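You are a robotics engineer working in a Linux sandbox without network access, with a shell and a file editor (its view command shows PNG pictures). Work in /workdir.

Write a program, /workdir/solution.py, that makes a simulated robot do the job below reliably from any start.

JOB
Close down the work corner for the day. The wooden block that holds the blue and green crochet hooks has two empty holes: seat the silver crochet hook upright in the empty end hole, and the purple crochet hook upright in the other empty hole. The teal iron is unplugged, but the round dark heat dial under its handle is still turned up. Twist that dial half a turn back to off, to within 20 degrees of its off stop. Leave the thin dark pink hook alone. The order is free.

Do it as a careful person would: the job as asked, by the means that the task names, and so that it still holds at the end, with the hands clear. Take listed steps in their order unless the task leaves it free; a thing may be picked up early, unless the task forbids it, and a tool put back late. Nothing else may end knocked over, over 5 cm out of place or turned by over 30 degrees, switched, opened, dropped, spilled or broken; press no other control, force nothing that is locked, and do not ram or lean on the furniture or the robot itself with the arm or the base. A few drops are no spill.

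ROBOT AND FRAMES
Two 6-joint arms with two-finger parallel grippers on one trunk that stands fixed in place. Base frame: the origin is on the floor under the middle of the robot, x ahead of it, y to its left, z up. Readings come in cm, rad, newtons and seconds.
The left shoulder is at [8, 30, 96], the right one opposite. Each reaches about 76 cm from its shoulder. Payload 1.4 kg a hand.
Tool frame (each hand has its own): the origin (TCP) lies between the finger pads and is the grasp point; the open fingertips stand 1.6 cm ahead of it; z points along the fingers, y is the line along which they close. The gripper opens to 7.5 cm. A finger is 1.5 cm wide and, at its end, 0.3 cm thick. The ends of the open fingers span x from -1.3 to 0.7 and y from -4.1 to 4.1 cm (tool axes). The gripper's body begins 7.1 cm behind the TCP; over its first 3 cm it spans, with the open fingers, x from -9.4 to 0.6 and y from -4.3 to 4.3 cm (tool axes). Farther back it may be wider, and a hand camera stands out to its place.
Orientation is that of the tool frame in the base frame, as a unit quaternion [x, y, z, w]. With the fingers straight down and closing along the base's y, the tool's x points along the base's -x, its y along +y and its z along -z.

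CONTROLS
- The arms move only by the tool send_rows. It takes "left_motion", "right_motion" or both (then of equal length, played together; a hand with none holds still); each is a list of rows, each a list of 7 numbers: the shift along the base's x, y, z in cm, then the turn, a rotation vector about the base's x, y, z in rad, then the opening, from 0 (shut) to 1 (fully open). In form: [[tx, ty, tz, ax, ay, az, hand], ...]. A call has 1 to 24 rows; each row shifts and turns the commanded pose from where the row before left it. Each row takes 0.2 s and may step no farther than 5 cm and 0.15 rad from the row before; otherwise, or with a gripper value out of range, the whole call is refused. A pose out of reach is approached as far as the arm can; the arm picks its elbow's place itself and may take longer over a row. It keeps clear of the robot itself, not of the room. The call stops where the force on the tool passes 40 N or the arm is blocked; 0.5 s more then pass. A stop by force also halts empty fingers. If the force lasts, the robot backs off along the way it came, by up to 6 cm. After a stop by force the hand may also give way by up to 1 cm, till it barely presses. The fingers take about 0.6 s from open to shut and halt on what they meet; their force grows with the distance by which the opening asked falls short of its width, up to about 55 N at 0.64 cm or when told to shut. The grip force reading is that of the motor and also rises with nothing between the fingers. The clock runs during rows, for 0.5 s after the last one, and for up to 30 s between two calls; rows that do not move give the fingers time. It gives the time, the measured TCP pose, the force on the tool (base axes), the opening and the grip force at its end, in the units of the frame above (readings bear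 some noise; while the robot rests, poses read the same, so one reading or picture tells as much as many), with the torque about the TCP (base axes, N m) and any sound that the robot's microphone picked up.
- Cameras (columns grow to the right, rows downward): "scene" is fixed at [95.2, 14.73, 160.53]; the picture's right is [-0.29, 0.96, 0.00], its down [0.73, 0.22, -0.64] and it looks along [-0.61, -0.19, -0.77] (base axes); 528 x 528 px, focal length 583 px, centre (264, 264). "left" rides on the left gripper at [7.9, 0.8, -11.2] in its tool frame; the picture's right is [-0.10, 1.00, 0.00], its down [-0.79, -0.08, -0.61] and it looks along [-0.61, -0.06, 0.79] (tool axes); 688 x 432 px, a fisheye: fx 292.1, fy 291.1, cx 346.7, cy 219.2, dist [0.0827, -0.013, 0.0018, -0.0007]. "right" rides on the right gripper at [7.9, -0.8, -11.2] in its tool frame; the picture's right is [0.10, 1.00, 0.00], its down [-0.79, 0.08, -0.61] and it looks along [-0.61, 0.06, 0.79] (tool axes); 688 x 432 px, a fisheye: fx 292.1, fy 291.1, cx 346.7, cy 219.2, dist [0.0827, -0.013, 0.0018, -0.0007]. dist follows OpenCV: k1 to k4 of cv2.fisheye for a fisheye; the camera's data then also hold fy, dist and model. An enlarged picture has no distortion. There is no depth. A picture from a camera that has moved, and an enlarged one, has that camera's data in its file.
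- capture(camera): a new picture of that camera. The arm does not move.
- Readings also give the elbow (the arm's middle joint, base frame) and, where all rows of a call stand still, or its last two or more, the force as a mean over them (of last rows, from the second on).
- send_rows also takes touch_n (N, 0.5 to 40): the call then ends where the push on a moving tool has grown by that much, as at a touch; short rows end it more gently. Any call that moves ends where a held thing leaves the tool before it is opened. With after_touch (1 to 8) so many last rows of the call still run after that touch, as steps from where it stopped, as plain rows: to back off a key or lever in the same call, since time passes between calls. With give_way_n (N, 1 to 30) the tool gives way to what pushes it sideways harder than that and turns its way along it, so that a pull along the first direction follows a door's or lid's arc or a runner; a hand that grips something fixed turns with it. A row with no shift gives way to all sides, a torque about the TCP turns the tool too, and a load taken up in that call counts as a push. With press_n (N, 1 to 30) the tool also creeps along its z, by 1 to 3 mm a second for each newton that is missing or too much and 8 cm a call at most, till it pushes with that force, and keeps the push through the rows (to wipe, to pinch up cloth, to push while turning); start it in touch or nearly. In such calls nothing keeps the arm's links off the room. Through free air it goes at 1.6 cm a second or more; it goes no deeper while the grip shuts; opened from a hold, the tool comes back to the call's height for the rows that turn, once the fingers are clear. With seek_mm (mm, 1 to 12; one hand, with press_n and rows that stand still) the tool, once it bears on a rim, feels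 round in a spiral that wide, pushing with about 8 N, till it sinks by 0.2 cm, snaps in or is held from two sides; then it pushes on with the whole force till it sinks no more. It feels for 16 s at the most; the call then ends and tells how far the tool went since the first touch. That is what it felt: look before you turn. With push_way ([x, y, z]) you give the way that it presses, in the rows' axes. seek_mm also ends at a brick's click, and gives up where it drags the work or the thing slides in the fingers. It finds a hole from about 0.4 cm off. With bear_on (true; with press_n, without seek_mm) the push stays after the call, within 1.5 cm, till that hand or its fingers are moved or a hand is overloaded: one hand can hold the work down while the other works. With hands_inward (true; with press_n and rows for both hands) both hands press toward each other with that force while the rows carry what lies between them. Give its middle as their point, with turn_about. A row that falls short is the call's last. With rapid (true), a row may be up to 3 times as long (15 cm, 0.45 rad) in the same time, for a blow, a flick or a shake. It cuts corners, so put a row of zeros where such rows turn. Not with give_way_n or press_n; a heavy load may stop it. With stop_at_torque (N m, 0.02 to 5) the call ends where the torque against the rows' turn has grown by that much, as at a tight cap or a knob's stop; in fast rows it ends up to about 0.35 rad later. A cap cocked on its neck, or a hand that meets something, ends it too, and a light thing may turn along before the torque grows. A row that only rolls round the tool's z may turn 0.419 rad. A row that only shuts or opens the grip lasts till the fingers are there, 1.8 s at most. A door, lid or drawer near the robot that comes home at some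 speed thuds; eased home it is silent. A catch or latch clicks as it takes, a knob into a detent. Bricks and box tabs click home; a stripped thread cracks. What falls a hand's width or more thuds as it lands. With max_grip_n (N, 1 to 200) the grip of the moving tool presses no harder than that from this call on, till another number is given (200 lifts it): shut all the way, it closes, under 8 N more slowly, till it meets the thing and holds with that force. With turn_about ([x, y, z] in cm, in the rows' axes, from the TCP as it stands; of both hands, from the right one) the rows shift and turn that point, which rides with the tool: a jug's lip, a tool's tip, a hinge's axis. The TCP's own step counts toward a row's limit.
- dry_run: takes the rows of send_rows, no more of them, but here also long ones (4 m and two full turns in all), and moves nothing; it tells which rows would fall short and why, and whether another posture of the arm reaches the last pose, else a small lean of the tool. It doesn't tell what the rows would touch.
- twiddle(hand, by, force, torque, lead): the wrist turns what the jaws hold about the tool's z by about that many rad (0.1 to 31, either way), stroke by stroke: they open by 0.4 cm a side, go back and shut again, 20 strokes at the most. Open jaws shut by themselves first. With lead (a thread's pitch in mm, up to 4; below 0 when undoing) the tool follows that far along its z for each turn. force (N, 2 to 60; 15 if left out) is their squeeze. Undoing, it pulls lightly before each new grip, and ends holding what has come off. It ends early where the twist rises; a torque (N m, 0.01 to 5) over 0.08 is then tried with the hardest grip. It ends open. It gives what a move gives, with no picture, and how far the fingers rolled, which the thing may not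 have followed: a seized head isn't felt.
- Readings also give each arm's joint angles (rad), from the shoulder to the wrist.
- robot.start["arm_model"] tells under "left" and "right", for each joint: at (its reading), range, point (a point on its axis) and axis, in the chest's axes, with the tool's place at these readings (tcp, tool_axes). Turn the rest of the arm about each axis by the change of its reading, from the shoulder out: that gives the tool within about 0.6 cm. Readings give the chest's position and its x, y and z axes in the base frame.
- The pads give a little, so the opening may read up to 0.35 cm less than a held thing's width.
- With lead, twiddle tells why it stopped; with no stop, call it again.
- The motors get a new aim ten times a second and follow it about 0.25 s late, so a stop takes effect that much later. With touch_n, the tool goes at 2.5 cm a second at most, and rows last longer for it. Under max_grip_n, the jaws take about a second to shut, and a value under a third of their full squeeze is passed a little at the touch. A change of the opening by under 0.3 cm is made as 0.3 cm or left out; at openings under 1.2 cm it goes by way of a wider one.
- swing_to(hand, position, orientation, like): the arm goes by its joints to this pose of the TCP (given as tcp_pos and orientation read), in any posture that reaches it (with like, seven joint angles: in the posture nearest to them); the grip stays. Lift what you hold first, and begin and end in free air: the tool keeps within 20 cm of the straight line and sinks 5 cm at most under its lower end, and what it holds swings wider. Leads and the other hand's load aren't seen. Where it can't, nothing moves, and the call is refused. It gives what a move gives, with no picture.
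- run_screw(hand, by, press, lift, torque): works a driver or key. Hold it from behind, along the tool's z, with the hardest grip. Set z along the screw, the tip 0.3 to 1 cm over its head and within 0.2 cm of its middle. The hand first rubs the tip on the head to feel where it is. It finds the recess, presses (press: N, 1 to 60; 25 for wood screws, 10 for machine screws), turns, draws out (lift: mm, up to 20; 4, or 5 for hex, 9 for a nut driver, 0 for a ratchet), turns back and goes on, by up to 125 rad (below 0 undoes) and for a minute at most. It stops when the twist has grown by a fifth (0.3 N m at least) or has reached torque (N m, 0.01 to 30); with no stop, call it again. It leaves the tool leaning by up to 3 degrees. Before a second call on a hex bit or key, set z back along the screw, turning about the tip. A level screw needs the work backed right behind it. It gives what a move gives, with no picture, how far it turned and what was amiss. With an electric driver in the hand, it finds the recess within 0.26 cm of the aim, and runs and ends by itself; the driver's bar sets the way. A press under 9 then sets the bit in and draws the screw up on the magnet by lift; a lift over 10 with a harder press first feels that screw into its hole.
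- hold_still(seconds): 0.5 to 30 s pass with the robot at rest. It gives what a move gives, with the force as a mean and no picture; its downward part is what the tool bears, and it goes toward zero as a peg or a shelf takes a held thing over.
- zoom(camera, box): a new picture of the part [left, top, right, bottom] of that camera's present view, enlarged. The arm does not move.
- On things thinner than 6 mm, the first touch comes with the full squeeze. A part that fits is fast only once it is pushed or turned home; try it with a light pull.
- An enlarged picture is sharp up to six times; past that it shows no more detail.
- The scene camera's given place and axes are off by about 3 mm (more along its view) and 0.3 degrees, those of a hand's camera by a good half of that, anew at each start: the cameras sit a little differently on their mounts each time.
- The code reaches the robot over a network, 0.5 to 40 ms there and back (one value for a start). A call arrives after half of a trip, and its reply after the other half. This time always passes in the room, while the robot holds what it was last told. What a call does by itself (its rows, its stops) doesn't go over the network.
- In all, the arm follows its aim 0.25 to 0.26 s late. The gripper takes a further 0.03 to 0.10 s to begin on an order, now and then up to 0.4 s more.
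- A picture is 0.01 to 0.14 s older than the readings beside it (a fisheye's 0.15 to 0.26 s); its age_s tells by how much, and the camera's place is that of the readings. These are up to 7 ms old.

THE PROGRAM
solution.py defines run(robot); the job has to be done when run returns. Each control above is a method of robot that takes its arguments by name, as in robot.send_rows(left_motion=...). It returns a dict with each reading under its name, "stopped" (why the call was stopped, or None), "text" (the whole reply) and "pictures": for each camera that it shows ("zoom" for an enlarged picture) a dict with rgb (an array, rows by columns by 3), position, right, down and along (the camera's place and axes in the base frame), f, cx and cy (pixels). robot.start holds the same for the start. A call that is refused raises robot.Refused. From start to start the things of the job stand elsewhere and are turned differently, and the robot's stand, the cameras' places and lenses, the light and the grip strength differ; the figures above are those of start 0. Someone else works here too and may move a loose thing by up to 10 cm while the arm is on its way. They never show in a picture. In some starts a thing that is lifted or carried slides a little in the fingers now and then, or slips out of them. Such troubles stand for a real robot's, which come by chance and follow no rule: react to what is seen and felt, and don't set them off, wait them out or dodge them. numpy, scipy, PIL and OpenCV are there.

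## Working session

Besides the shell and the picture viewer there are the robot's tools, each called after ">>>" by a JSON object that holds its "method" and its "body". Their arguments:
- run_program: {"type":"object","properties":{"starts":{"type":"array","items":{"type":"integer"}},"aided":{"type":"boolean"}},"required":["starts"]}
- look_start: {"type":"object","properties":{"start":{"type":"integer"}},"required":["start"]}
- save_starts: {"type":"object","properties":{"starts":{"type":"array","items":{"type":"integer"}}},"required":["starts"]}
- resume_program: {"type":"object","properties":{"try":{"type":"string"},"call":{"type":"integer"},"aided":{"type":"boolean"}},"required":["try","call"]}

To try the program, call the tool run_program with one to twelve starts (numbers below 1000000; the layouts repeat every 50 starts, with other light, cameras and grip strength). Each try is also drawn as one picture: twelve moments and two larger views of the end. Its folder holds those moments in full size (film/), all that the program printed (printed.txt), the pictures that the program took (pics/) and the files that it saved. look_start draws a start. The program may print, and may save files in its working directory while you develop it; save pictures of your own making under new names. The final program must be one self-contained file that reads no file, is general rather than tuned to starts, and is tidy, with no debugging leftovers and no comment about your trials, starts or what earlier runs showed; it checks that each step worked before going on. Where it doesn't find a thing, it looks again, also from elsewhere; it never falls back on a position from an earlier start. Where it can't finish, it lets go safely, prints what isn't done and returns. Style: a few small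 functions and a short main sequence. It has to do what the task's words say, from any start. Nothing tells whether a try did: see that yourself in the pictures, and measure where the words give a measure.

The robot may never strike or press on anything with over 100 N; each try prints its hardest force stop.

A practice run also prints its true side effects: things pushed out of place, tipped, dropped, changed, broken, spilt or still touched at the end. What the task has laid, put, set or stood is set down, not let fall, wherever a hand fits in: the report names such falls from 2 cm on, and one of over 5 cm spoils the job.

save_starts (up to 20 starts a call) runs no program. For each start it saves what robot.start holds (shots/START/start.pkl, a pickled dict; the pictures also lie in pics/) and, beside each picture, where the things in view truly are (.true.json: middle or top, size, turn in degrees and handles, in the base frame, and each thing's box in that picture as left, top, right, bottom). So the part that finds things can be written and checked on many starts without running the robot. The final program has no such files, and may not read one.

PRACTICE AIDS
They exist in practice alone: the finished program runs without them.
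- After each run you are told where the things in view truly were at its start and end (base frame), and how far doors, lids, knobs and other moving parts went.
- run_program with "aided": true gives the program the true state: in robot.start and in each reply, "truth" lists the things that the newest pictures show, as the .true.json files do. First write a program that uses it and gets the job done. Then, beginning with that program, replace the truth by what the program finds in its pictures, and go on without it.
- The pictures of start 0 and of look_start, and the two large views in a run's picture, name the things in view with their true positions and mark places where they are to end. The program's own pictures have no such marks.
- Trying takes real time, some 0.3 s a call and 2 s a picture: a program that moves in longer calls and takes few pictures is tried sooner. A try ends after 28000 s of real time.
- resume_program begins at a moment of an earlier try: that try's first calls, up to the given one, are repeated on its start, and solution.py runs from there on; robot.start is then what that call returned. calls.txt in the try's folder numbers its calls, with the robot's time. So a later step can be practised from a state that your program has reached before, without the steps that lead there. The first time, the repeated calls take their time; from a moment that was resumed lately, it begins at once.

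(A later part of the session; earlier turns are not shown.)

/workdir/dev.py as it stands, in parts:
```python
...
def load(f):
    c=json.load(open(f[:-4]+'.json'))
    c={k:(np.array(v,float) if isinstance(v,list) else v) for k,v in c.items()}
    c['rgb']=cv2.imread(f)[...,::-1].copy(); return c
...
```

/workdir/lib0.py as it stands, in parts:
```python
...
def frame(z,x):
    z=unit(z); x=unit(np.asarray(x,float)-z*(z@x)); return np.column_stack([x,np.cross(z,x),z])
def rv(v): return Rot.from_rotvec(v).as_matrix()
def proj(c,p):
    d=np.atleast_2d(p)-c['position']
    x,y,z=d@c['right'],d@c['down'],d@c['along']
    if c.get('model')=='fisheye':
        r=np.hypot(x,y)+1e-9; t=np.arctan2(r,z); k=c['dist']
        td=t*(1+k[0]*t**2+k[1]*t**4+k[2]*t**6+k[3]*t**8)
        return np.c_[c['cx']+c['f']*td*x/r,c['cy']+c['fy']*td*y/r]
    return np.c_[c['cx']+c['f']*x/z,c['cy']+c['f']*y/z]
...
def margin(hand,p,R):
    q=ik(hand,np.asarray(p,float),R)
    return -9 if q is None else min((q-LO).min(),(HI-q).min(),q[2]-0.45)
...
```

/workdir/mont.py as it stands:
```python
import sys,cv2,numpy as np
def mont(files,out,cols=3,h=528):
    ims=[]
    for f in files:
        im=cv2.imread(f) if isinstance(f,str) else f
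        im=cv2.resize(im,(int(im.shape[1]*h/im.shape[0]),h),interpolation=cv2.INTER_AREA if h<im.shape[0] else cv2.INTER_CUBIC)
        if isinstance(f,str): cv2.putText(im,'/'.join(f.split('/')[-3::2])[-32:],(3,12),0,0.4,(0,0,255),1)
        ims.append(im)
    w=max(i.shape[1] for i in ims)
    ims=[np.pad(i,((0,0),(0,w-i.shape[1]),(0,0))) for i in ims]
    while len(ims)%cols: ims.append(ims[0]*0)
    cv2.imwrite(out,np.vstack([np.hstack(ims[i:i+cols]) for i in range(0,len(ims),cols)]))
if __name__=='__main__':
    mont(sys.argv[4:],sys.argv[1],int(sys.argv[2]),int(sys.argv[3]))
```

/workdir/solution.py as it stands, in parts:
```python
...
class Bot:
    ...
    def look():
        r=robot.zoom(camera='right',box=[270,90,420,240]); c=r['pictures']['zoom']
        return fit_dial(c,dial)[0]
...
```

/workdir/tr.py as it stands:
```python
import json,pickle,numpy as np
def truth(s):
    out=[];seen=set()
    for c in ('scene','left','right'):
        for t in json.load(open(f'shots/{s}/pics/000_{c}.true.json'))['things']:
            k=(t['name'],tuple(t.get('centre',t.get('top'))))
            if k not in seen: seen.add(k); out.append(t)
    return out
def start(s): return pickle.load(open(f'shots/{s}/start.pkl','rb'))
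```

View /workdir/my/a.png

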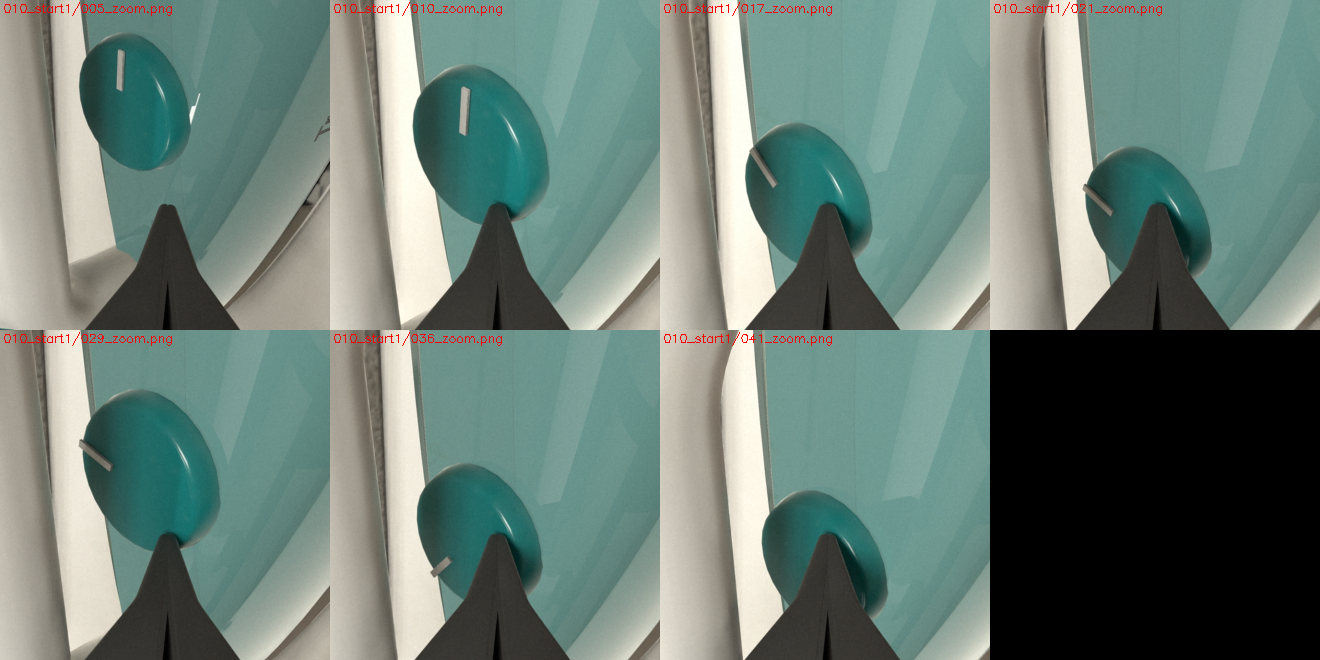

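```bash
cd /workdir; cat > t.py <<'E'
from lib0 import *
from tr import *
import json,itertools
for s in range(0,35,2):
  out=[]
  for h in('left','right'):
    c=start(s)['pictures'][h]; T=json.load(open(f'shots/{s}/pics/000_{h}.true.json'))['things']
    T=[t for t in T if 'box' in t and t.get('tilt')==0 and 'size' in t]
    C=[np.array(list(itertools.product((-.5,.5),repeat=3)))*t['size']@rv([0,0,np.radians(t['yaw'])]).T+t['centre'] for t in T]
    def res(x):
        Q=rv(x[:3]); c2=dict(c,position=c['position']+x[3:],**{k:Q@c[k] for k in('right','down','along')})
        return np.r_[np.concatenate([(np.r_[proj(c2,p).min(0),proj(c2,p).max(0)]-t['box'])*(1 if t['name']=='crochet hook' else .2) for p,t in zip(C,T)]),x[3:]*2]
    r=least_squares(res,np.zeros(6),loss='soft_l1');r=least_squares(res,r.x,loss='cauchy',f_scale=2)
    out+= [h,np.degrees(r.x[:3]).round(1),r.x[3:].round(1),int((np.abs(r.fun)<2).sum()-3),len(r.fun)-3]
  print(s,*out)
U=np.array([0,0,1.])
for s in range(35):
    o=[]
    for t in truth(s):
        if t['name']=='crochet hook' and t['size'][1]>1:
            a=np.radians(t['yaw']); b=-np.array([np.cos(a),np.sin(a),0]); m=[]
            for al in(15,20,25):
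                al=np.radians(al);R=frame(-U*np.cos(al)+b*np.sin(al),b); m.append(margin('left',np.array(t['centre'])+b*.7-R[:,2]*1.2,R))
            o.append(np.array(m))
    print(s,*o)
E
python3 t.py
```

```text
0 left [-1.7  0.4  1.6] [ 0.3 -0.   0.2] 19 32 right [-0.5  0.3  0.7] [ 0.  -0.5  0.2] 20 32
2 left [-0.3 -0.7  1.6] [ 0.3 -0.1 -1.7] 22 32 right [-1.8  1.6 -1.1] [-0.  -0.7  1.6] 15 32
4 left [-1.4  0.7  1.1] [-0.5 -0.1  0.2] 22 32 right [-0.2 -0.9 -1.9] [-0.5  0.3  0.5] 20 32
6 left [ 0.3 -3.3 -3. ] [-1.1  1.1 -0. ] 18 32 right [-2.7  2.1 -0.7] [ 0.8 -0.2  0.5] 20 32
8 left [ 2.2  1.6 -3.9] [ 0.   0.6 -0. ] 19 32 right [2.7 1.9 2.3] [ 0.3 -1.6  0.8] 21 32
10 left [ 0.9  0.8 -2. ] [-0.1  0.7  0.5] 19 32 right [-0.7  2.3 -1.1] [0.1 0.1 1.5] 17 28
12 left [-0.8 -0.5  3.6] [-0.3 -0.4 -0.6] 17 32 right [-0.4 -1.8  1.5] [-0.5 -0.4 -0. ] 22 32
14 left [-0.9  0.9  1.3] [0.1 0.3 0.2] 21 32 right [-2.9  1.1  6.6] [-0.1 -1.1  0.3] 20 32
16 left [-2.8 -1.3 -0. ] [-0.6  0.6 -0.7] 18 32 right [ 3.6  3.2 -2.6] [ 0.1 -0.4  0.3] 25 32
18 left [1.  1.2 0.4] [ 0.1 -0.3  0.3] 20 32 right [-0.8 -0.8 -0.5] [-0.1 -0.6  0.3] 20 32
20 left [ 1.8 -1.2  0.3] [ 0.1 -0.7  0. ] 21 32 right [-0.   0.6  2.1] [-0.6 -1.2  0.1] 21 32
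22 left [-3.6 -0.1 -0.6] [-0.2  1.8  0.2] 18 32 right [-1.8  2.8  3. ] [ 0.1 -0.5  1.4] 22 32
24 left [ 0.9 -5.4 -0.5] [-1.8  0.7 -0.9] 18 28 right [-3.5  3.9  0.2] [ 0.  -0.3  3.5] 16 32
26 left [-1.7  0.1  1.2] [-0.5  0.1  0.3] 21 32 right [-1.1 -1.1  1.6] [-0.2 -1.1  0.7] 18 32
28 left [-2.3 -3.2 -1.1] [-0.6  1.  -0.4] 23 32 right [ 0.5 -1.7  0.6] [-0.1 -0.4 -0.3] 21 32
30 left [-2.6  0.9  0.9] [-0.1  0.5  0.3] 17 32 right [-0.   2.5 -2.5] [ 0.3  0.2 -0.1] 21 32
32 left [ 1.3  3.7 -4.3] [0.9 0.3 0.8] 18 32 right [1.4 1.4 1.9] [-0.1 -2.2 -0.1] 20 32
34 left [ 0.8 -1.4  3.4] [-0.1 -1.4 -0.8] 18 28 right [ 0.3 -2.4 -2. ] [-0.5 -0.6 -0.3] 20 32
0 [-9 -9 -9] [0.24 0.27 0.3 ]
1 [-0.2  -0.18 -0.16] [0.47 0.36 0.23]
2 [-0.86 -0.85 -0.85] [ 0.2  -0.09 -9.  ]
3 [-0.06 -0.04 -0.02] [-9 -9 -9]
4 [0.47 0.33 0.19] [-0.69 -0.69 -0.68]
5 [-0.88 -0.87 -0.87] [0.27 0.3  0.33]
6 [ 0.32  0.16 -9.  ] [-9 -9 -9]
7 [ 0.11 -9.   -9.  ] [0.06 0.09 0.11]
8 [-0.74 -0.73 -0.73] [0.44 0.36 0.26]
9 [0.69 0.73 0.77] [0.54 0.43 0.32]
10 [-0.67 -0.66 -0.64] [0.61 0.65 0.7 ]
11 [0.53 0.58 0.62] [0.64 0.52 0.4 ]
12 [0.79 0.83 0.82] [0.41 0.26 0.09]
13 [-1.01 -1.01 -1.01] [-9 -9 -9]
14 [0.   0.03 0.05] [0.6  0.63 0.67]
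15 [0.57 0.48 0.39] [-9 -9 -9]
16 [0.23 0.27 0.31] [-0.65 -0.65 -0.65]
17 [ 0.22 -9.   -9.  ] [0.44 0.33 0.2 ]
18 [-9 -9 -9] [-9 -9 -9]
19 [-9 -9 -9] [0.62 0.66 0.7 ]
20 [0.49 0.42 0.34] [-9 -9 -9]
21 [0.71 0.63 0.54] [0.52 0.41 0.28]
22 [0.6  0.5  0.39] [-0.82 -0.81 -0.81]
23 [-0.5  -0.49 -0.49] [0.38 0.41 0.44]
24 [-9 -9 -9] [-0.05 -0.04 -0.02]
25 [0.62 0.66 0.7 ] [0.43 0.37 0.28]
26 [-0.1  -0.08 -0.07] [-0.29 -0.28 -0.27]
27 [-9 -9 -9] [0.48 0.35 0.2 ]
28 [0.53 0.44 0.33] [-0.79 -0.78 -0.78]
29 [0.47 0.51 0.54] [-0.98 -0.98 -0.98]
30 [0.55 0.46 0.35] [-0.1  -0.08 -0.06]
31 [0.51 0.4  0.27] [-0.73 -0.73 -0.73]
32 [0.41 0.28 0.13] [-0.46 -0.44 -0.43]
33 [ 0.29  0.13 -9.  ] [-0.77 -0.77 -0.77]
34 [-0.52 -0.51 -0.5 ] [-0.24 -0.22 -0.21]
```

```bash
cd /workdir; mkdir -p src; cat > src/1_geometry.py <<'E'
"""Turn the iron's heat dial off and stand the purple and silver crochet hooks in their block.

Lengths are in cm. A pose is a 4 x 4 matrix in the base frame. The arms' readings are a few
degrees off, so every fine move is measured in a picture from the hand that makes it.
"""
import cv2
import numpy as np
from scipy import ndimage
from scipy.optimize import least_squares
from scipy.spatial.transform import Rotation

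UP = np.array([0.0, 0.0, 1.0])
TABLE = 74.0


class Setback(Exception):
    """A step did not work out; it may be tried again after a fresh look."""


# ---------------------------------------------------------------- geometry

def unit(v):
    return np.asarray(v, float) / np.linalg.norm(v, axis=-1, keepdims=True)


def heading(angle):
    return np.array([np.cos(angle), np.sin(angle), 0.0])


def frame(origin, z, x):
    """The pose at origin with that z axis, and its x axis as near to x as can be."""
    z = unit(z)
    y = unit(np.cross(z, x))
    return np.vstack([np.column_stack([np.cross(y, z), y, z, origin]), [0, 0, 0, 1]])


def place(pose, points):
    return np.asarray(points, float) @ pose[:3, :3].T + pose[:3, 3]


def shift(by):
    return frame(by, UP, heading(0))


def turn(rotvec, about=(0, 0, 0)):
    motion = np.eye(4)
    motion[:3, :3] = Rotation.from_rotvec(rotvec).as_matrix()
    return shift(about) @ motion @ shift(-np.asarray(about))


def between(a, b):
    """The shift and the rotation vector that lead from pose a to pose b."""
    return b[:3, 3] - a[:3, 3], Rotation.from_matrix(b[:3, :3] @ a[:3, :3].T).as_rotvec()


def project(cam, points):
    x, y, z = (np.dot(np.asarray(points) - cam["position"], cam[k]) for k in ("right", "down", "along"))
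    if cam.get("model") == "fisheye":
        off_axis = np.hypot(x, y) + 1e-9
        angle = np.arctan2(off_axis, z)
        scale = angle * np.polyval([*cam["dist"][::-1], 1], angle ** 2) / off_axis
    else:
        scale = 1 / np.maximum(z, 0.1)
    return np.stack([cam["cx"] + cam["f"] * x * scale, cam["cy"] + cam.get("fy", cam["f"]) * y * scale], -1)


def moved_camera(cam, motion):
    axes = {k: motion[:3, :3] @ cam[k] for k in ("right", "down", "along")}
    return dict(cam, position=place(motion, cam["position"]), **axes)


E
cat > src/2_arm.py <<'E'
# ---------------------------------------------------------------- the arms

class Arm:
    """One arm: its kinematics, its commanded pose (aim), its moves and its camera."""

    UPPER, FORE, FORE_BEND, LINK = 26.4, 25.23, 0.2403, 7.38
    WRIST = np.array([-4.33, 0.0, -16.69])
    LIMITS = np.array([[-2.5, -1.53, 0.45, -1.53, -1.53, -2.05], [2.5, 2.05, 3.05, 1.53, 1.53, 2.05]])
    STIFFNESS = np.array([8000, 8000, 8000, 1000, 1000, 1000])  # N cm per rad
    WIDEST = 7.5

    def __init__(self, robot, side):
        self.robot, self.side, self.reply = robot, side, robot.start
        self.base = np.array([6.0, 30.0 if side == "left" else -30.0, 96.0])
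        self.aim, self.opening = self.pose, min(self.width, self.WIDEST)

    @property
    def pose(self):
        axes = Rotation.from_quat(self.reply[self.side + "_orientation"]).as_matrix()
        return frame(self.reply[self.side + "_tcp_pos"], axes[:, 2], axes[:, 0])

    @property
    def width(self):
        return max(self.reply[self.side + "_gripper_width"], 0.0)

    def joints(self, pose):
        """The joint angles for a pose; out of reach, the elbow comes out straight."""
        wrist = place(pose, self.WRIST) - self.base
        yaw = np.arctan2(wrist[1], wrist[0])
        out, side, x, z = heading(yaw), heading(yaw + np.pi / 2), pose[:3, 0], pose[:3, 2]
        pitch = np.arctan2(z @ out, z[2]) % (2 * np.pi)
        link = out * np.sin(pitch) + UP * np.cos(pitch)
        unrolled = np.cross(side, link)
        roll = np.arctan2(np.cross(unrolled, x) @ z, unrolled @ x)
        r, h = wrist @ out - self.LINK * np.sin(pitch) - 2, wrist[2] - self.LINK * np.cos(pitch)
        bend = np.arccos(np.clip((r * r + h * h - self.UPPER ** 2 - self.FORE ** 2)
                                 / (2 * self.UPPER * self.FORE), -1, 1))
        shoulder = np.arctan2(r, h) - np.arctan2(self.FORE * np.sin(bend), self.UPPER + self.FORE * np.cos(bend))
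        elbow = bend + self.FORE_BEND
        return np.array([yaw, shoulder, elbow, pitch - shoulder - elbow, np.arcsin(z @ side), roll])

    def chain(self, q):
        """The tool's pose for these joint angles, and each joint's point and axis."""
        out, side = heading(q[0]), heading(q[0] + np.pi / 2)
        upper, fore, link = (out * np.sin(a) + UP * np.cos(a) for a in np.cumsum(q[1:4]) - [0, self.FORE_BEND, 0])
        points = np.cumsum([self.base, 2 * out, self.UPPER * upper, self.FORE * fore, self.LINK * link, 0 * UP], 0)
        unrolled, z = np.cross(side, link), link * np.cos(q[4]) + side * np.sin(q[4])
        x = unrolled * np.cos(q[5]) + np.cross(z, unrolled) * np.sin(q[5])
        return frame(points[-1], z, x) @ shift(-self.WRIST), points, np.array([UP, side, side, side, -unrolled, z])

    def leeway(self, pose):
        """How far (rad) the joints stay from their ends at a pose."""
        q = self.joints(pose)
        return min(*(q - self.LIMITS[0]), *(self.LIMITS[1] - q))

    def pressing(self, pose, point, force):
        """The aim at which the soft joints, held at pose, push with force at that point."""
        q = self.joints(pose)
        _, points, axes = self.chain(q)
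        return self.chain(q + np.cross(axes, point - points) @ force / self.STIFFNESS)[0]

    def move(self, *poses, step=2.5, **options):
        """Go through the poses on straight lines, step cm a row at most, and come to rest."""
        rows, grip = [], self.opening / self.WIDEST
        for pose in poses:
            way, twist = between(self.aim, pose)
            count = int(max(np.linalg.norm(way) / step, np.linalg.norm(twist) / 0.13)) + 1
            rows += [[*map(float, way / count), *map(float, twist / count), grip]] * count
            self.aim = pose
        rows.append([0, 0, 0, 0, 0, 0, grip])
        for first in range(0, len(rows), 24):
            self.reply = self.robot.send_rows(**{self.side + "_motion": rows[first:first + 24]}, **options)
            if self.reply["stopped"]:
                self.aim = self.pose
                raise Setback(f"the {self.side} arm stopped: {self.reply['stopped']}")

    def grip(self, opening, **options):
        self.opening = float(opening)
        self.move(self.aim, **options)

    def settle(self, pose, within=0.12):
        """Nudge the aim until the readings, which trail it, are at the pose."""
        for _ in range(6):
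            way, twist = between(self.pose, pose)
            if np.linalg.norm(way) + 5 * np.linalg.norm(twist) < within:
                break
            self.move(shift(way) @ turn(twist, self.aim[:3, 3]) @ self.aim, step=1)

    def route(self, pose, lift=0.0):
        """Poses on a way by the joints to pose, with the shoulder raised by lift (rad) in between."""
        start, goal, up = self.joints(self.aim), self.joints(pose), np.array([0, -lift, 0, 0, 0, 0])
        corners = [start, start + up, goal + up, goal]
        return [self.chain(q)[0] for a, b in zip(corners, corners[1:])
                for q in np.linspace(a, b, int(np.ceil(np.linalg.norm((b - a) * [2, 2, 1, 1, 1, 1]) / 0.11)) + 1)[1:]]

    def picture(self):
        return self.robot.capture(camera=self.side)["pictures"][self.side]

    def close_up(self, points):
        """An enlarged picture that takes in the points."""
        motion = self.pose @ np.linalg.inv(Arm(self.robot, self.side).pose)
        cam = moved_camera(self.robot.start["pictures"][self.side], motion)
        size = np.array(cam["rgb"].shape[1::-1])
        pixels = np.clip(project(cam, points), 0, size)
        half = np.minimum(max(np.ptp(pixels, axis=0).max(), 115), size) / 2
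        middle = np.clip((pixels.min(0) + pixels.max(0)) / 2, half, size - half)
        box = [float(v) for v in (*(middle - half), *(middle + half))]
        return self.robot.zoom(camera=self.side, box=box)["pictures"]["zoom"]


def around(point, radius):
    return point + radius * np.vstack([np.eye(3), -np.eye(3)])


def leaning(point, lean, azimuth=0.0):
    """The hand at a point, its fingers leaning from straight down toward that azimuth."""
    return frame(point, np.sin(lean) * heading(azimuth) - np.cos(lean) * UP, -heading(azimuth))


E
cat > e4.py <<'E'
import pickle
np.set_printoptions(precision=2,suppress=True,linewidth=200)
def run(robot):
    L,R=Arm(robot,'left'),Arm(robot,'right'); T=robot.start['truth']; D={'truth':T}
    get=lambda n:[t for t in T if t['name']==n]
    for a in (L,R): a.move(shift([-2,0,10])@a.aim)
    R.move(*R.route(leaning([30,-24,106],0.45)),step=5); L.move(*L.route(leaning([28,19,108],0.28)),step=5)
    D['survey']=L.picture(); D['rsurvey']=R.picture(); D['scene']=robot.capture(camera='scene')['pictures']['scene']; D['survey_pose']=L.pose
    D['block']=L.close_up(around(get('hook stand')[0]['centre'],14))
    dial=np.array(get('iron heat dial')[0]['centre'])+.5*UP
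    R.opening=0
    P=frame(dial+[-1.8,.5,0],[.66,.15,-.75],[0,-1,0])
    R.move(*R.route(P@shift([0,0,-14])),step=5); D['dial_far']=R.close_up(around(dial,8))
    R.move(P@shift([-.5,0,-5.5])); D['dial_near']=R.close_up(around(dial,4))
    R.move(P@shift([0,0,-14]));R.move(*R.route(leaning([30,-30,106],0.45)),step=5)
    for t in get('crochet hook'):
        if t['size'][1]<1: continue
        name='silver' if t['size'][1]>1.15 else 'purple'; c=np.array(t['centre'])
        D[name+'_far']=L.close_up(around(c,11))
    for t in get('crochet hook'):
        if t['size'][1]<1: continue
        name='silver' if t['size'][1]>1.15 else 'purple'; c=np.array(t['centre']); yaw=np.radians(t['yaw'])
        cands=[leaning(c-heading(yaw)*.9,.35,yaw)]+[leaning(c,l,yaw+f) for l in (0,-.2,-.4,.2) for f in (0,np.pi)]
        for P in cands:
            P=shift(5*UP)@P@shift([0,0,-1.2])
            pts=place(P,[[x,y,z] for x in(-9.4,-4,1,9) for y in(-6,6) for z in (-6,-12)]); B=np.array(get('hook stand')[0]['centre'])
            if L.leeway(P)>0.15 and np.hypot(*(pts-B-[0,4,0])[:,:2].T).min()>5:
                L.opening=7.5
                L.move(*L.route(P,0.3),step=5); D[name+'_near']=L.close_up(around(c,9)); D[name+'_pose']=L.pose
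                L.move(*L.route(leaning([28,19,108],0.28),.2),step=5);break
    pickle.dump(D,open('data.pkl','wb'))
E
cat src/1*.py src/2*.py e4.py > solution.py
```

```text
(no output)
```

>>> {"method": "run_program", "body": {"starts": [0,6,8,11,14,16,24,27], "aided": true}}

```text
start 0: the program ran to its end; ended at 52 s after 26 calls; force stops 0; side effects: none; picture: runs/011_start0/film.png
truly, at the start (base frame, cm): iron heat dial middle [53.0, -22.5, 81.9], turned to 180.0 degrees (shut 0.0, open 270.0); crochet hook middle [44.7, 8.7, 74.4], turned -13.0 degrees; fourth hook slot top [62.0, 9.0, 75.0], turned -90.0 degrees; crochet hook middle [49.5, 27.6, 74.4], turned 111.0 degrees; third hook slot top [62.0, 13.0, 75.0], turned -90.0 degrees; yarn scale tare button middle [43.4, 43.5, 75.9], slid to -0.0 (shut 0.0, open 0.2); iron middle [53.0, -21.0, 81.6], turned -90.0 degrees; crochet hook middle [62.0, 21.0, 82.5], turned 9.0 degrees; crochet hook middle [61.5, 17.5, 82.4], turned 136.0 degrees; yarn scale middle [52.0, 49.0, 74.9], turned -90.0 degrees; hook stand middle [62.0, 15.0, 76.7], turned -90.0 degrees; bead bowl middle [73.0, 31.0, 76.6], turned -90.0 degrees; granny square middle [75.0, 47.0, 74.3], its own corners [[67.1, 50.0, 74.3], [72.0, 39.1, 74.3], [82.9, 44.0, 74.3], [78.0, 54.9, 74.3]], 100% lying open; cotton lining middle [79.5, -25.4, 75.3], its own corners [[69.6, -14.7, 75.3], [68.5, -34.1, 75.3], [88.1, -35.4, 75.7], [89.3, -16.0, 75.3]], 100% lying open; felt pressing mat middle [79.0, -19.5, 74.6], turned -90.0 degrees; crochet hook middle [78.0, 13.0, 74.2], turned -90.0 degrees
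truly, at the end (base frame, cm): iron heat dial middle [53.0, -22.5, 81.9], turned to 180.0 degrees (shut 0.0, open 270.0); crochet hook middle [44.7, 8.7, 74.4], turned -13.0 degrees; fourth hook slot top [62.0, 9.0, 75.0], turned -90.0 degrees; crochet hook middle [55.1, 31.0, 74.4], turned 118.0 degrees; third hook slot top [62.0, 13.0, 75.0], turned -90.0 degrees; iron middle [53.0, -21.0, 81.6], turned -90.0 degrees; crochet hook middle [61.5, 17.5, 82.4], turned 136.0 degrees; crochet hook middle [62.0, 21.0, 82.5], turned 9.0 degrees; yarn scale tare button middle [43.4, 43.5, 75.9], slid to -0.0 (shut 0.0, open 0.2)
truly, parts that move: iron heat dial turns from 0 (shut) to 270 (open) degrees: 180 at the start, 180 to 180 on the way, 180 at the end; yarn scale tare button slides from 0 (shut) to 2 (open) mm: -0 at the start, -0 to -0 on the way, -0 at the end

start 6: the program ran to its end; ended at 54 s after 26 calls; force stops 0; side effects: none; picture: runs/011_start6/film.png
truly, at the start (base frame, cm): iron heat dial middle [53.0, -22.5, 81.9], turned to 180.0 degrees (shut 0.0, open 270.0); crochet hook middle [44.9, 10.4, 74.4], turned -76.0 degrees; fourth hook slot top [62.0, 9.0, 75.0], turned -90.0 degrees; crochet hook middle [58.6, 37.6, 74.4], turned -6.0 degrees; third hook slot top [62.0, 13.0, 75.0], turned -90.0 degrees; iron middle [53.0, -21.0, 81.6], turned -90.0 degrees; yarn scale tare button middle [43.4, 43.5, 75.9], slid to -0.0 (shut 0.0, open 0.2); crochet hook middle [62.0, 21.0, 82.5], turned 9.0 degrees; crochet hook middle [61.5, 17.5, 82.4], turned 136.0 degrees; yarn scale middle [52.0, 49.0, 74.9], turned -90.0 degrees; hook stand middle [62.0, 15.0, 76.7], turned -90.0 degrees; bead bowl middle [73.0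, 31.0, 76.6], turned -90.0 degrees; cotton lining middle [79.5, -25.4, 75.3], its own corners [[69.6, -14.7, 75.3], [68.5, -34.1, 75.3], [88.1, -35.4, 75.7], [89.3, -16.0, 75.3]], 100% lying open; granny square middle [75.0, 47.0, 74.3], its own corners [[67.1, 50.0, 74.3], [72.0, 39.1, 74.3], [82.9, 44.0, 74.3], [78.0, 54.9, 74.3]], 100% lying open; felt pressing mat middle [79.0, -19.5, 74.6], turned -90.0 degrees; crochet hook middle [78.0, 13.0, 74.2], turned -90.0 degrees
truly, at the end (base frame, cm): iron heat dial middle [53.0, -22.5, 81.9], turned to 180.0 degrees (shut 0.0, open 270.0); crochet hook middle [44.9, 10.4, 74.4], turned -76.0 degrees; fourth hook slot top [62.0, 9.0, 75.0], turned -90.0 degrees; crochet hook middle [58.6, 37.6, 74.4], turned -6.0 degrees; third hook slot top [62.0, 13.0, 75.0], turned -90.0 degrees; iron middle [53.0, -21.0, 81.6], turned -90.0 degrees; crochet hook middle [61.5, 17.5, 82.4], turned 136.0 degrees; crochet hook middle [62.0, 21.0, 82.5], turned 9.0 degrees; yarn scale tare button middle [43.4, 43.5, 75.9], slid to -0.0 (shut 0.0, open 0.2)
truly, parts that move: iron heat dial turns from 0 (shut) to 270 (open) degrees: 180 at the start, 180 to 180 on the way, 180 at the end; yarn scale tare button slides from 0 (shut) to 2 (open) mm: -0 at the start, -0 to -0 on the way, -0 at the end

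start 8: the program ran to its end; ended at 38 s after 21 calls; force stops 0; side effects: none; picture: runs/011_start8/film.png
truly, at the start (base frame, cm): iron heat dial middle [48.0, -22.5, 81.9], turned to 180.0 degrees (shut 0.0, open 270.0); crochet hook middle [44.9, 12.4, 74.4], turned 139.0 degrees; fourth hook slot top [57.0, 9.0, 75.0], turned -90.0 degrees; crochet hook middle [52.7, 31.8, 74.4], turned 78.0 degrees; third hook slot top [57.0, 13.0, 75.0], turned -90.0 degrees; iron middle [48.0, -21.0, 81.6], turned -90.0 degrees; yarn scale tare button middle [38.4, 43.5, 75.9], slid to -0.0 (shut 0.0, open 0.2); crochet hook middle [57.0, 21.0, 82.5], turned 9.0 degrees; crochet hook middle [56.5, 17.5, 82.4], turned 136.0 degrees; yarn scale middle [47.0, 49.0, 74.9], turned -90.0 degrees; hook stand middle [57.0, 15.0, 76.7], turned -90.0 degrees; bead bowl middle [68.0, 31.0, 76.6], turned -90.0 degrees; cotton lining middle [74.5, -25.4, 75.3], its own corners [[64.6, -14.7, 75.3], [63.5, -34.1, 75.3], [83.1, -35.4, 75.7], [84.3, -16.0, 75.3]], 100% lying open; granny square middle [70.0, 47.0, 74.3], its own corners [[62.1, 50.0, 74.3], [67.0, 39.1, 74.3], [77.9, 44.0, 74.3], [73.0, 54.9, 74.3]], 100% lying open; felt pressing mat middle [74.0, -19.5, 74.6], turned -90.0 degrees; crochet hook middle [73.0, 13.0, 74.2], turned -90.0 degrees
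truly, at the end (base frame, cm): iron heat dial middle [48.0, -22.5, 81.9], turned to 180.0 degrees (shut 0.0, open 270.0); crochet hook middle [44.9, 12.4, 74.4], turned 139.0 degrees; fourth hook slot top [57.0, 9.0, 75.0], turned -90.0 degrees; crochet hook middle [52.7, 31.8, 74.4], turned 78.0 degrees; third hook slot top [57.0, 13.0, 75.0], turned -90.0 degrees; iron middle [48.0, -21.0, 81.6], turned -90.0 degrees; crochet hook middle [56.5, 17.5, 82.4], turned 136.0 degrees; crochet hook middle [57.0, 21.0, 82.5], turned 9.0 degrees; yarn scale tare button middle [38.4, 43.5, 75.9], slid to -0.0 (shut 0.0, open 0.2); hook stand middle [57.0, 15.0, 76.7], turned -90.0 degrees
truly, parts that move: iron heat dial turns from 0 (shut) to 270 (open) degrees: 180 at the start, 180 to 180 on the way, 180 at the end; yarn scale tare button slides from 0 (shut) to 2 (open) mm: -0 at the start, -0 to -0 on the way, -0 at the end

start 11: the program ran to its end; ended at 54 s after 26 calls; force stops 0; side effects: none; picture: runs/011_start11/film.png
truly, at the start (base frame, cm): iron heat dial middle [43.0, -17.5, 81.9], turned to 180.0 degrees (shut 0.0, open 270.0); crochet hook middle [35.1, 16.7, 74.4], turned -127.0 degrees; fourth hook slot top [52.0, 14.0, 75.0], turned -90.0 degrees; crochet hook middle [37.3, 37.7, 74.4], turned 41.0 degrees; third hook slot top [52.0, 18.0, 75.0], turned -90.0 degrees; crochet hook middle [52.0, 26.0, 82.5], turned 9.0 degrees; crochet hook middle [51.5, 22.5, 82.4], turned 136.0 degrees; iron middle [43.0, -16.0, 81.6], turned -90.0 degrees; hook stand middle [52.0, 20.0, 76.7], turned -90.0 degrees; yarn scale tare button middle [33.4, 48.5, 75.9], slid to -0.0 (shut 0.0, open 0.2); bead bowl middle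 [63.0, 36.0, 76.6], turned -90.0 degrees; yarn scale middle [42.0, 54.0, 74.9], turned -90.0 degrees; cotton lining middle [69.5, -20.4, 75.3], its own corners [[59.6, -9.7, 75.3], [58.5, -29.1, 75.3], [78.1, -30.4, 75.7], [79.3, -11.0, 75.3]], 100% lying open; crochet hook middle [68.0, 18.0, 74.2], turned -90.0 degrees; felt pressing mat middle [69.0, -14.5, 74.6], turned -90.0 degrees; granny square middle [65.0, 52.0, 74.3], its own corners [[57.1, 55.0, 74.3], [62.0, 44.1, 74.3], [72.9, 49.0, 74.3], [68.0, 59.9, 74.3]], 100% lying open
truly, at the end (base frame, cm): iron heat dial middle [43.0, -17.5, 81.9], turned to 180.0 degrees (shut 0.0, open 270.0); crochet hook middle [35.1, 16.7, 74.4], turned -127.0 degrees; fourth hook slot top [52.0, 14.0, 75.0], turned -90.0 degrees; crochet hook middle [37.3, 37.7, 74.4], turned 41.0 degrees; third hook slot top [52.0, 18.0, 75.0], turned -90.0 degrees; iron middle [43.0, -16.0, 81.6], turned -90.0 degrees; crochet hook middle [51.5, 22.5, 82.4], turned 136.0 degrees; crochet hook middle [52.0, 26.0, 82.5], turned 9.0 degrees; hook stand middle [52.0, 20.0, 76.7], turned -90.0 degrees; yarn scale tare button middle [33.4, 48.5, 75.9], slid to -0.0 (shut 0.0, open 0.2)
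truly, parts that move: iron heat dial turns from 0 (shut) to 270 (open) degrees: 180 at the start, 180 to 180 on the way, 180 at the end; yarn scale tare button slides from 0 (shut) to 2 (open) mm: -0 at the start, -0 to -0 on the way, -0 at the end

start 14: the program ran to its end; ended at 54 s after 26 calls; force stops 0; side effects: none; picture: runs/011_start14/film.png
truly, at the start (base frame, cm): iron heat dial middle [48.0, -17.5, 81.9], turned to 180.0 degrees (shut 0.0, open 270.0); crochet hook middle [42.7, 14.1, 74.4], turned 104.0 degrees; fourth hook slot top [57.0, 14.0, 75.0], turned -90.0 degrees; crochet hook middle [50.2, 35.9, 74.4], turned 102.0 degrees; third hook slot top [57.0, 18.0, 75.0], turned -90.0 degrees; crochet hook middle [57.0, 26.0, 82.5], turned 9.0 degrees; iron middle [48.0, -16.0, 81.6], turned -90.0 degrees; crochet hook middle [56.5, 22.5, 82.4], turned 136.0 degrees; yarn scale tare button middle [38.4, 48.5, 75.9], slid to -0.0 (shut 0.0, open 0.2); hook stand middle [57.0, 20.0, 76.7], turned -90.0 degrees; yarn scale middle [47.0, 54.0, 74.9], turned -90.0 degrees; bead bowl middle [68.0, 36.0, 76.6], turned -90.0 degrees; crochet hook middle [73.0, 18.0, 74.2], turned -90.0 degrees; cotton lining middle [74.5, -20.4, 75.3], its own corners [[64.6, -9.7, 75.3], [63.5, -29.1, 75.3], [83.1, -30.4, 75.7], [84.3, -11.0, 75.3]], 100% lying open; granny square middle [70.0, 52.0, 74.3], its own corners [[62.1, 55.0, 74.3], [67.0, 44.1, 74.3], [77.9, 49.0, 74.3], [73.0, 59.9, 74.3]], 100% lying open; felt pressing mat middle [74.0, -14.5, 74.6], turned -90.0 degrees
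truly, at the end (base frame, cm): iron heat dial middle [48.0, -17.5, 81.9], turned to 180.0 degrees (shut 0.0, open 270.0); crochet hook middle [42.7, 14.1, 74.4], turned 104.0 degrees; fourth hook slot top [57.0, 14.0, 75.0], turned -90.0 degrees; crochet hook middle [50.2, 35.9, 74.4], turned 102.0 degrees; third hook slot top [57.0, 18.0, 75.0], turned -90.0 degrees; iron middle [48.0, -16.0, 81.6], turned -90.0 degrees; crochet hook middle [56.5, 22.5, 82.4], turned 136.0 degrees; crochet hook middle [57.0, 26.0, 82.5], turned 9.0 degrees; hook stand middle [57.0, 20.0, 76.7], turned -90.0 degrees
truly, parts that move: iron heat dial turns from 0 (shut) to 270 (open) degrees: 180 at the start, 180 to 180 on the way, 180 at the end; yarn scale tare button slides from 0 (shut) to 2 (open) mm: -0 at the start, -0 to -0 on the way, -0 at the end

start 16: the program ran to its end; ended at 54 s after 26 calls; force stops 0; side effects: none; picture: runs/011_start16/film.png
truly, at the start (base frame, cm): iron heat dial middle [48.0, -17.5, 81.9], turned to 180.0 degrees (shut 0.0, open 270.0); crochet hook middle [33.8, 11.9, 74.4], turned 85.0 degrees; fourth hook slot top [57.0, 14.0, 75.0], turned -90.0 degrees; crochet hook middle [51.3, 36.3, 74.4], turned -151.0 degrees; third hook slot top [57.0, 18.0, 75.0], turned -90.0 degrees; crochet hook middle [57.0, 26.0, 82.5], turned 9.0 degrees; crochet hook middle [56.5, 22.5, 82.4], turned 136.0 degrees; iron middle [48.0, -16.0, 81.6], turned -90.0 degrees; yarn scale tare button middle [38.4, 48.5, 75.9], slid to -0.0 (shut 0.0, open 0.2); hook stand middle [57.0, 20.0, 76.7], turned -90.0 degrees; yarn scale middle [47.0, 54.0, 74.9], turned -90.0 degrees; bead bowl middle [68.0, 36.0, 76.6], turned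 -90.0 degrees; crochet hook middle [73.0, 18.0, 74.2], turned -90.0 degrees; cotton lining middle [74.5, -20.4, 75.3], its own corners [[64.6, -9.7, 75.3], [63.5, -29.1, 75.3], [83.1, -30.4, 75.7], [84.3, -11.0, 75.3]], 100% lying open; felt pressing mat middle [74.0, -14.5, 74.6], turned -90.0 degrees; granny square middle [70.0, 52.0, 74.3], its own corners [[62.1, 55.0, 74.3], [67.0, 44.1, 74.3], [77.9, 49.0, 74.3], [73.0, 59.9, 74.3]], 100% lying open
truly, at the end (base frame, cm): iron heat dial middle [48.0, -17.5, 81.9], turned to 180.0 degrees (shut 0.0, open 270.0); crochet hook middle [33.8, 11.9, 74.4], turned 85.0 degrees; fourth hook slot top [57.0, 14.0, 75.0], turned -90.0 degrees; crochet hook middle [51.3, 36.3, 74.4], turned -151.0 degrees; third hook slot top [57.0, 18.0, 75.0], turned -90.0 degrees; iron middle [48.0, -16.0, 81.6], turned -90.0 degrees; crochet hook middle [56.5, 22.5, 82.4], turned 136.0 degrees; crochet hook middle [57.0, 26.0, 82.5], turned 9.0 degrees; hook stand middle [57.0, 20.0, 76.7], turned -90.0 degrees
truly, parts that move: iron heat dial turns from 0 (shut) to 270 (open) degrees: 180 at the start, 180 to 180 on the way, 180 at the end; yarn scale tare button slides from 0 (shut) to 2 (open) mm: -0 at the start, -0 to -0 on the way, -0 at the end

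start 24: the program ran to its end; ended at 53 s after 26 calls; force stops 0; side effects: none; picture: runs/011_start24/film.png
truly, at the start (base frame, cm): iron heat dial middle [48.0, -27.5, 81.9], turned to 180.0 degrees (shut 0.0, open 270.0); crochet hook middle [43.2, 4.8, 74.4], turned -63.0 degrees; fourth hook slot top [57.0, 4.0, 75.0], turned -90.0 degrees; crochet hook middle [52.2, 27.7, 74.4], turned 126.0 degrees; third hook slot top [57.0, 8.0, 75.0], turned -90.0 degrees; iron middle [48.0, -26.0, 81.6], turned -90.0 degrees; yarn scale tare button middle [38.4, 38.5, 75.9], slid to -0.0 (shut 0.0, open 0.2); yarn scale middle [47.0, 44.0, 74.9], turned -90.0 degrees; crochet hook middle [57.0, 16.0, 82.5], turned 9.0 degrees; crochet hook middle [56.5, 12.5, 82.4], turned 136.0 degrees; hook stand middle [57.0, 10.0, 76.7], turned -90.0 degrees; bead bowl middle [68.0, 26.0, 76.6], turned -90.0 degrees; granny square middle [70.0, 42.0, 74.3], its own corners [[62.1, 45.0, 74.3], [67.0, 34.1, 74.3], [77.9, 39.0, 74.3], [73.0, 49.9, 74.3]], 100% lying open; cotton lining middle [74.5, -30.4, 75.3], its own corners [[64.6, -19.7, 75.3], [63.5, -39.1, 75.3], [83.1, -40.4, 75.7], [84.3, -21.0, 75.3]], 100% lying open; felt pressing mat middle [74.0, -24.5, 74.6], turned -90.0 degrees; crochet hook middle [73.0, 8.0, 74.2], turned -90.0 degrees
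truly, at the end (base frame, cm): iron heat dial middle [48.0, -27.5, 81.9], turned to 180.0 degrees (shut 0.0, open 270.0); crochet hook middle [43.2, 4.8, 74.4], turned -63.0 degrees; fourth hook slot top [57.0, 4.0, 75.0], turned -90.0 degrees; crochet hook middle [52.2, 27.7, 74.4], turned 126.0 degrees; third hook slot top [57.0, 8.0, 75.0], turned -90.0 degrees; iron middle [48.0, -26.0, 81.6], turned -90.0 degrees; crochet hook middle [56.5, 12.5, 82.4], turned 136.0 degrees; crochet hook middle [57.0, 16.0, 82.5], turned 9.0 degrees; yarn scale tare button middle [38.4, 38.5, 75.9], slid to -0.0 (shut 0.0, open 0.2); hook stand middle [57.0, 10.0, 76.7], turned -90.0 degrees
truly, parts that move: iron heat dial turns from 0 (shut) to 270 (open) degrees: 180 at the start, 180 to 180 on the way, 180 at the end; yarn scale tare button slides from 0 (shut) to 2 (open) mm: -0 at the start, -0 to -0 on the way, -0 at the end

start 27: the program ran to its end; ended at 50 s after 26 calls; force stops 0; side effects: none; picture: runs/011_start27/film.png
truly, at the start (base frame, cm): iron heat dial middle [43.0, -27.5, 81.9], turned to 180.0 degrees (shut 0.0, open 270.0); crochet hook middle [39.1, -1.0, 74.4], turned -29.0 degrees; fourth hook slot top [52.0, 4.0, 75.0], turned -90.0 degrees; crochet hook middle [42.0, 25.6, 74.4], turned 13.0 degrees; third hook slot top [52.0, 8.0, 75.0], turned -90.0 degrees; iron middle [43.0, -26.0, 81.6], turned -90.0 degrees; yarn scale tare button middle [33.4, 38.5, 75.9], slid to -0.0 (shut 0.0, open 0.2); crochet hook middle [52.0, 16.0, 82.5], turned 9.0 degrees; yarn scale middle [42.0, 44.0, 74.9], turned -90.0 degrees; crochet hook middle [51.5, 12.5, 82.4], turned 136.0 degrees; hook stand middle [52.0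, 10.0, 76.7], turned -90.0 degrees; bead bowl middle [63.0, 26.0, 76.6], turned -90.0 degrees; granny square middle [65.0, 42.0, 74.3], its own corners [[57.1, 45.0, 74.3], [62.0, 34.1, 74.3], [72.9, 39.0, 74.3], [68.0, 49.9, 74.3]], 100% lying open; cotton lining middle [69.5, -30.4, 75.3], its own corners [[59.6, -19.7, 75.3], [58.5, -39.1, 75.3], [78.1, -40.4, 75.7], [79.3, -21.0, 75.3]], 100% lying open; felt pressing mat middle [69.0, -24.5, 74.6], turned -90.0 degrees; crochet hook middle [68.0, 8.0, 74.2], turned -90.0 degrees
truly, at the end (base frame, cm): iron heat dial middle [43.0, -27.5, 81.9], turned to 180.0 degrees (shut 0.0, open 270.0); crochet hook middle [39.1, -1.0, 74.4], turned -29.0 degrees; fourth hook slot top [52.0, 4.0, 75.0], turned -90.0 degrees; crochet hook middle [42.2, 18.7, 74.4], turned 5.0 degrees; third hook slot top [52.0, 8.0, 75.0], turned -90.0 degrees; iron middle [43.0, -26.0, 81.6], turned -90.0 degrees; crochet hook middle [52.0, 16.0, 82.5], turned 9.0 degrees; crochet hook middle [51.5, 12.5, 82.4], turned 136.0 degrees; yarn scale tare button middle [33.4, 38.5, 75.9], slid to -0.0 (shut 0.0, open 0.2); hook stand middle [52.0, 10.0, 76.7], turned -90.0 degrees; yarn scale middle [42.0, 44.0, 74.9], turned -90.0 degrees
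truly, parts that move: iron heat dial turns from 0 (shut) to 270 (open) degrees: 180 at the start, 180 to 180 on the way, 180 at the end; yarn scale tare button slides from 0 (shut) to 2 (open) mm: -0 at the start, -0 to -0 on the way, -0 at the end
```

```bash
cd /workdir; cat > t.py <<'E'
import pickle,glob
from mont import mont
Ds=[pickle.load(open(f'runs/011_start{s}/data.pkl','rb')) for s in (0,6,8,11,14,16,24,27)]
mont([Ds[i][k]['rgb'][...,::-1] for i in(1,5,7) for k in('survey','rsurvey')],'my/a.png',2,432)
mont([D[k]['rgb'][...,::-1] for D in Ds[1:8:2]+[Ds[6]] for k in('block','dial_far','silver_far','silver_near','purple_near')],'my/b.png',5,260)
print([(k,v['rgb'].shape,v['f']) for k,v in Ds[1].items() if isinstance(v,dict)])
E
python3 t.py
```

```text
[('survey', (432, 688, 3), 292.1), ('rsurvey', (432, 688, 3), 292.1), ('scene', (528, 528, 3), 725.3), ('block', (688, 688, 3), 1437.8), ('dial_far', (688, 688, 3), 1037.7), ('dial_near', (688, 688, 3), 1547.6), ('silver_far', (688, 688, 3), 1341.4), ('purple_far', (688, 688, 3), 1480.7), ('silver_near', (688, 688, 3), 603.4), ('purple_near', (688, 688, 3), 603.9)]
```

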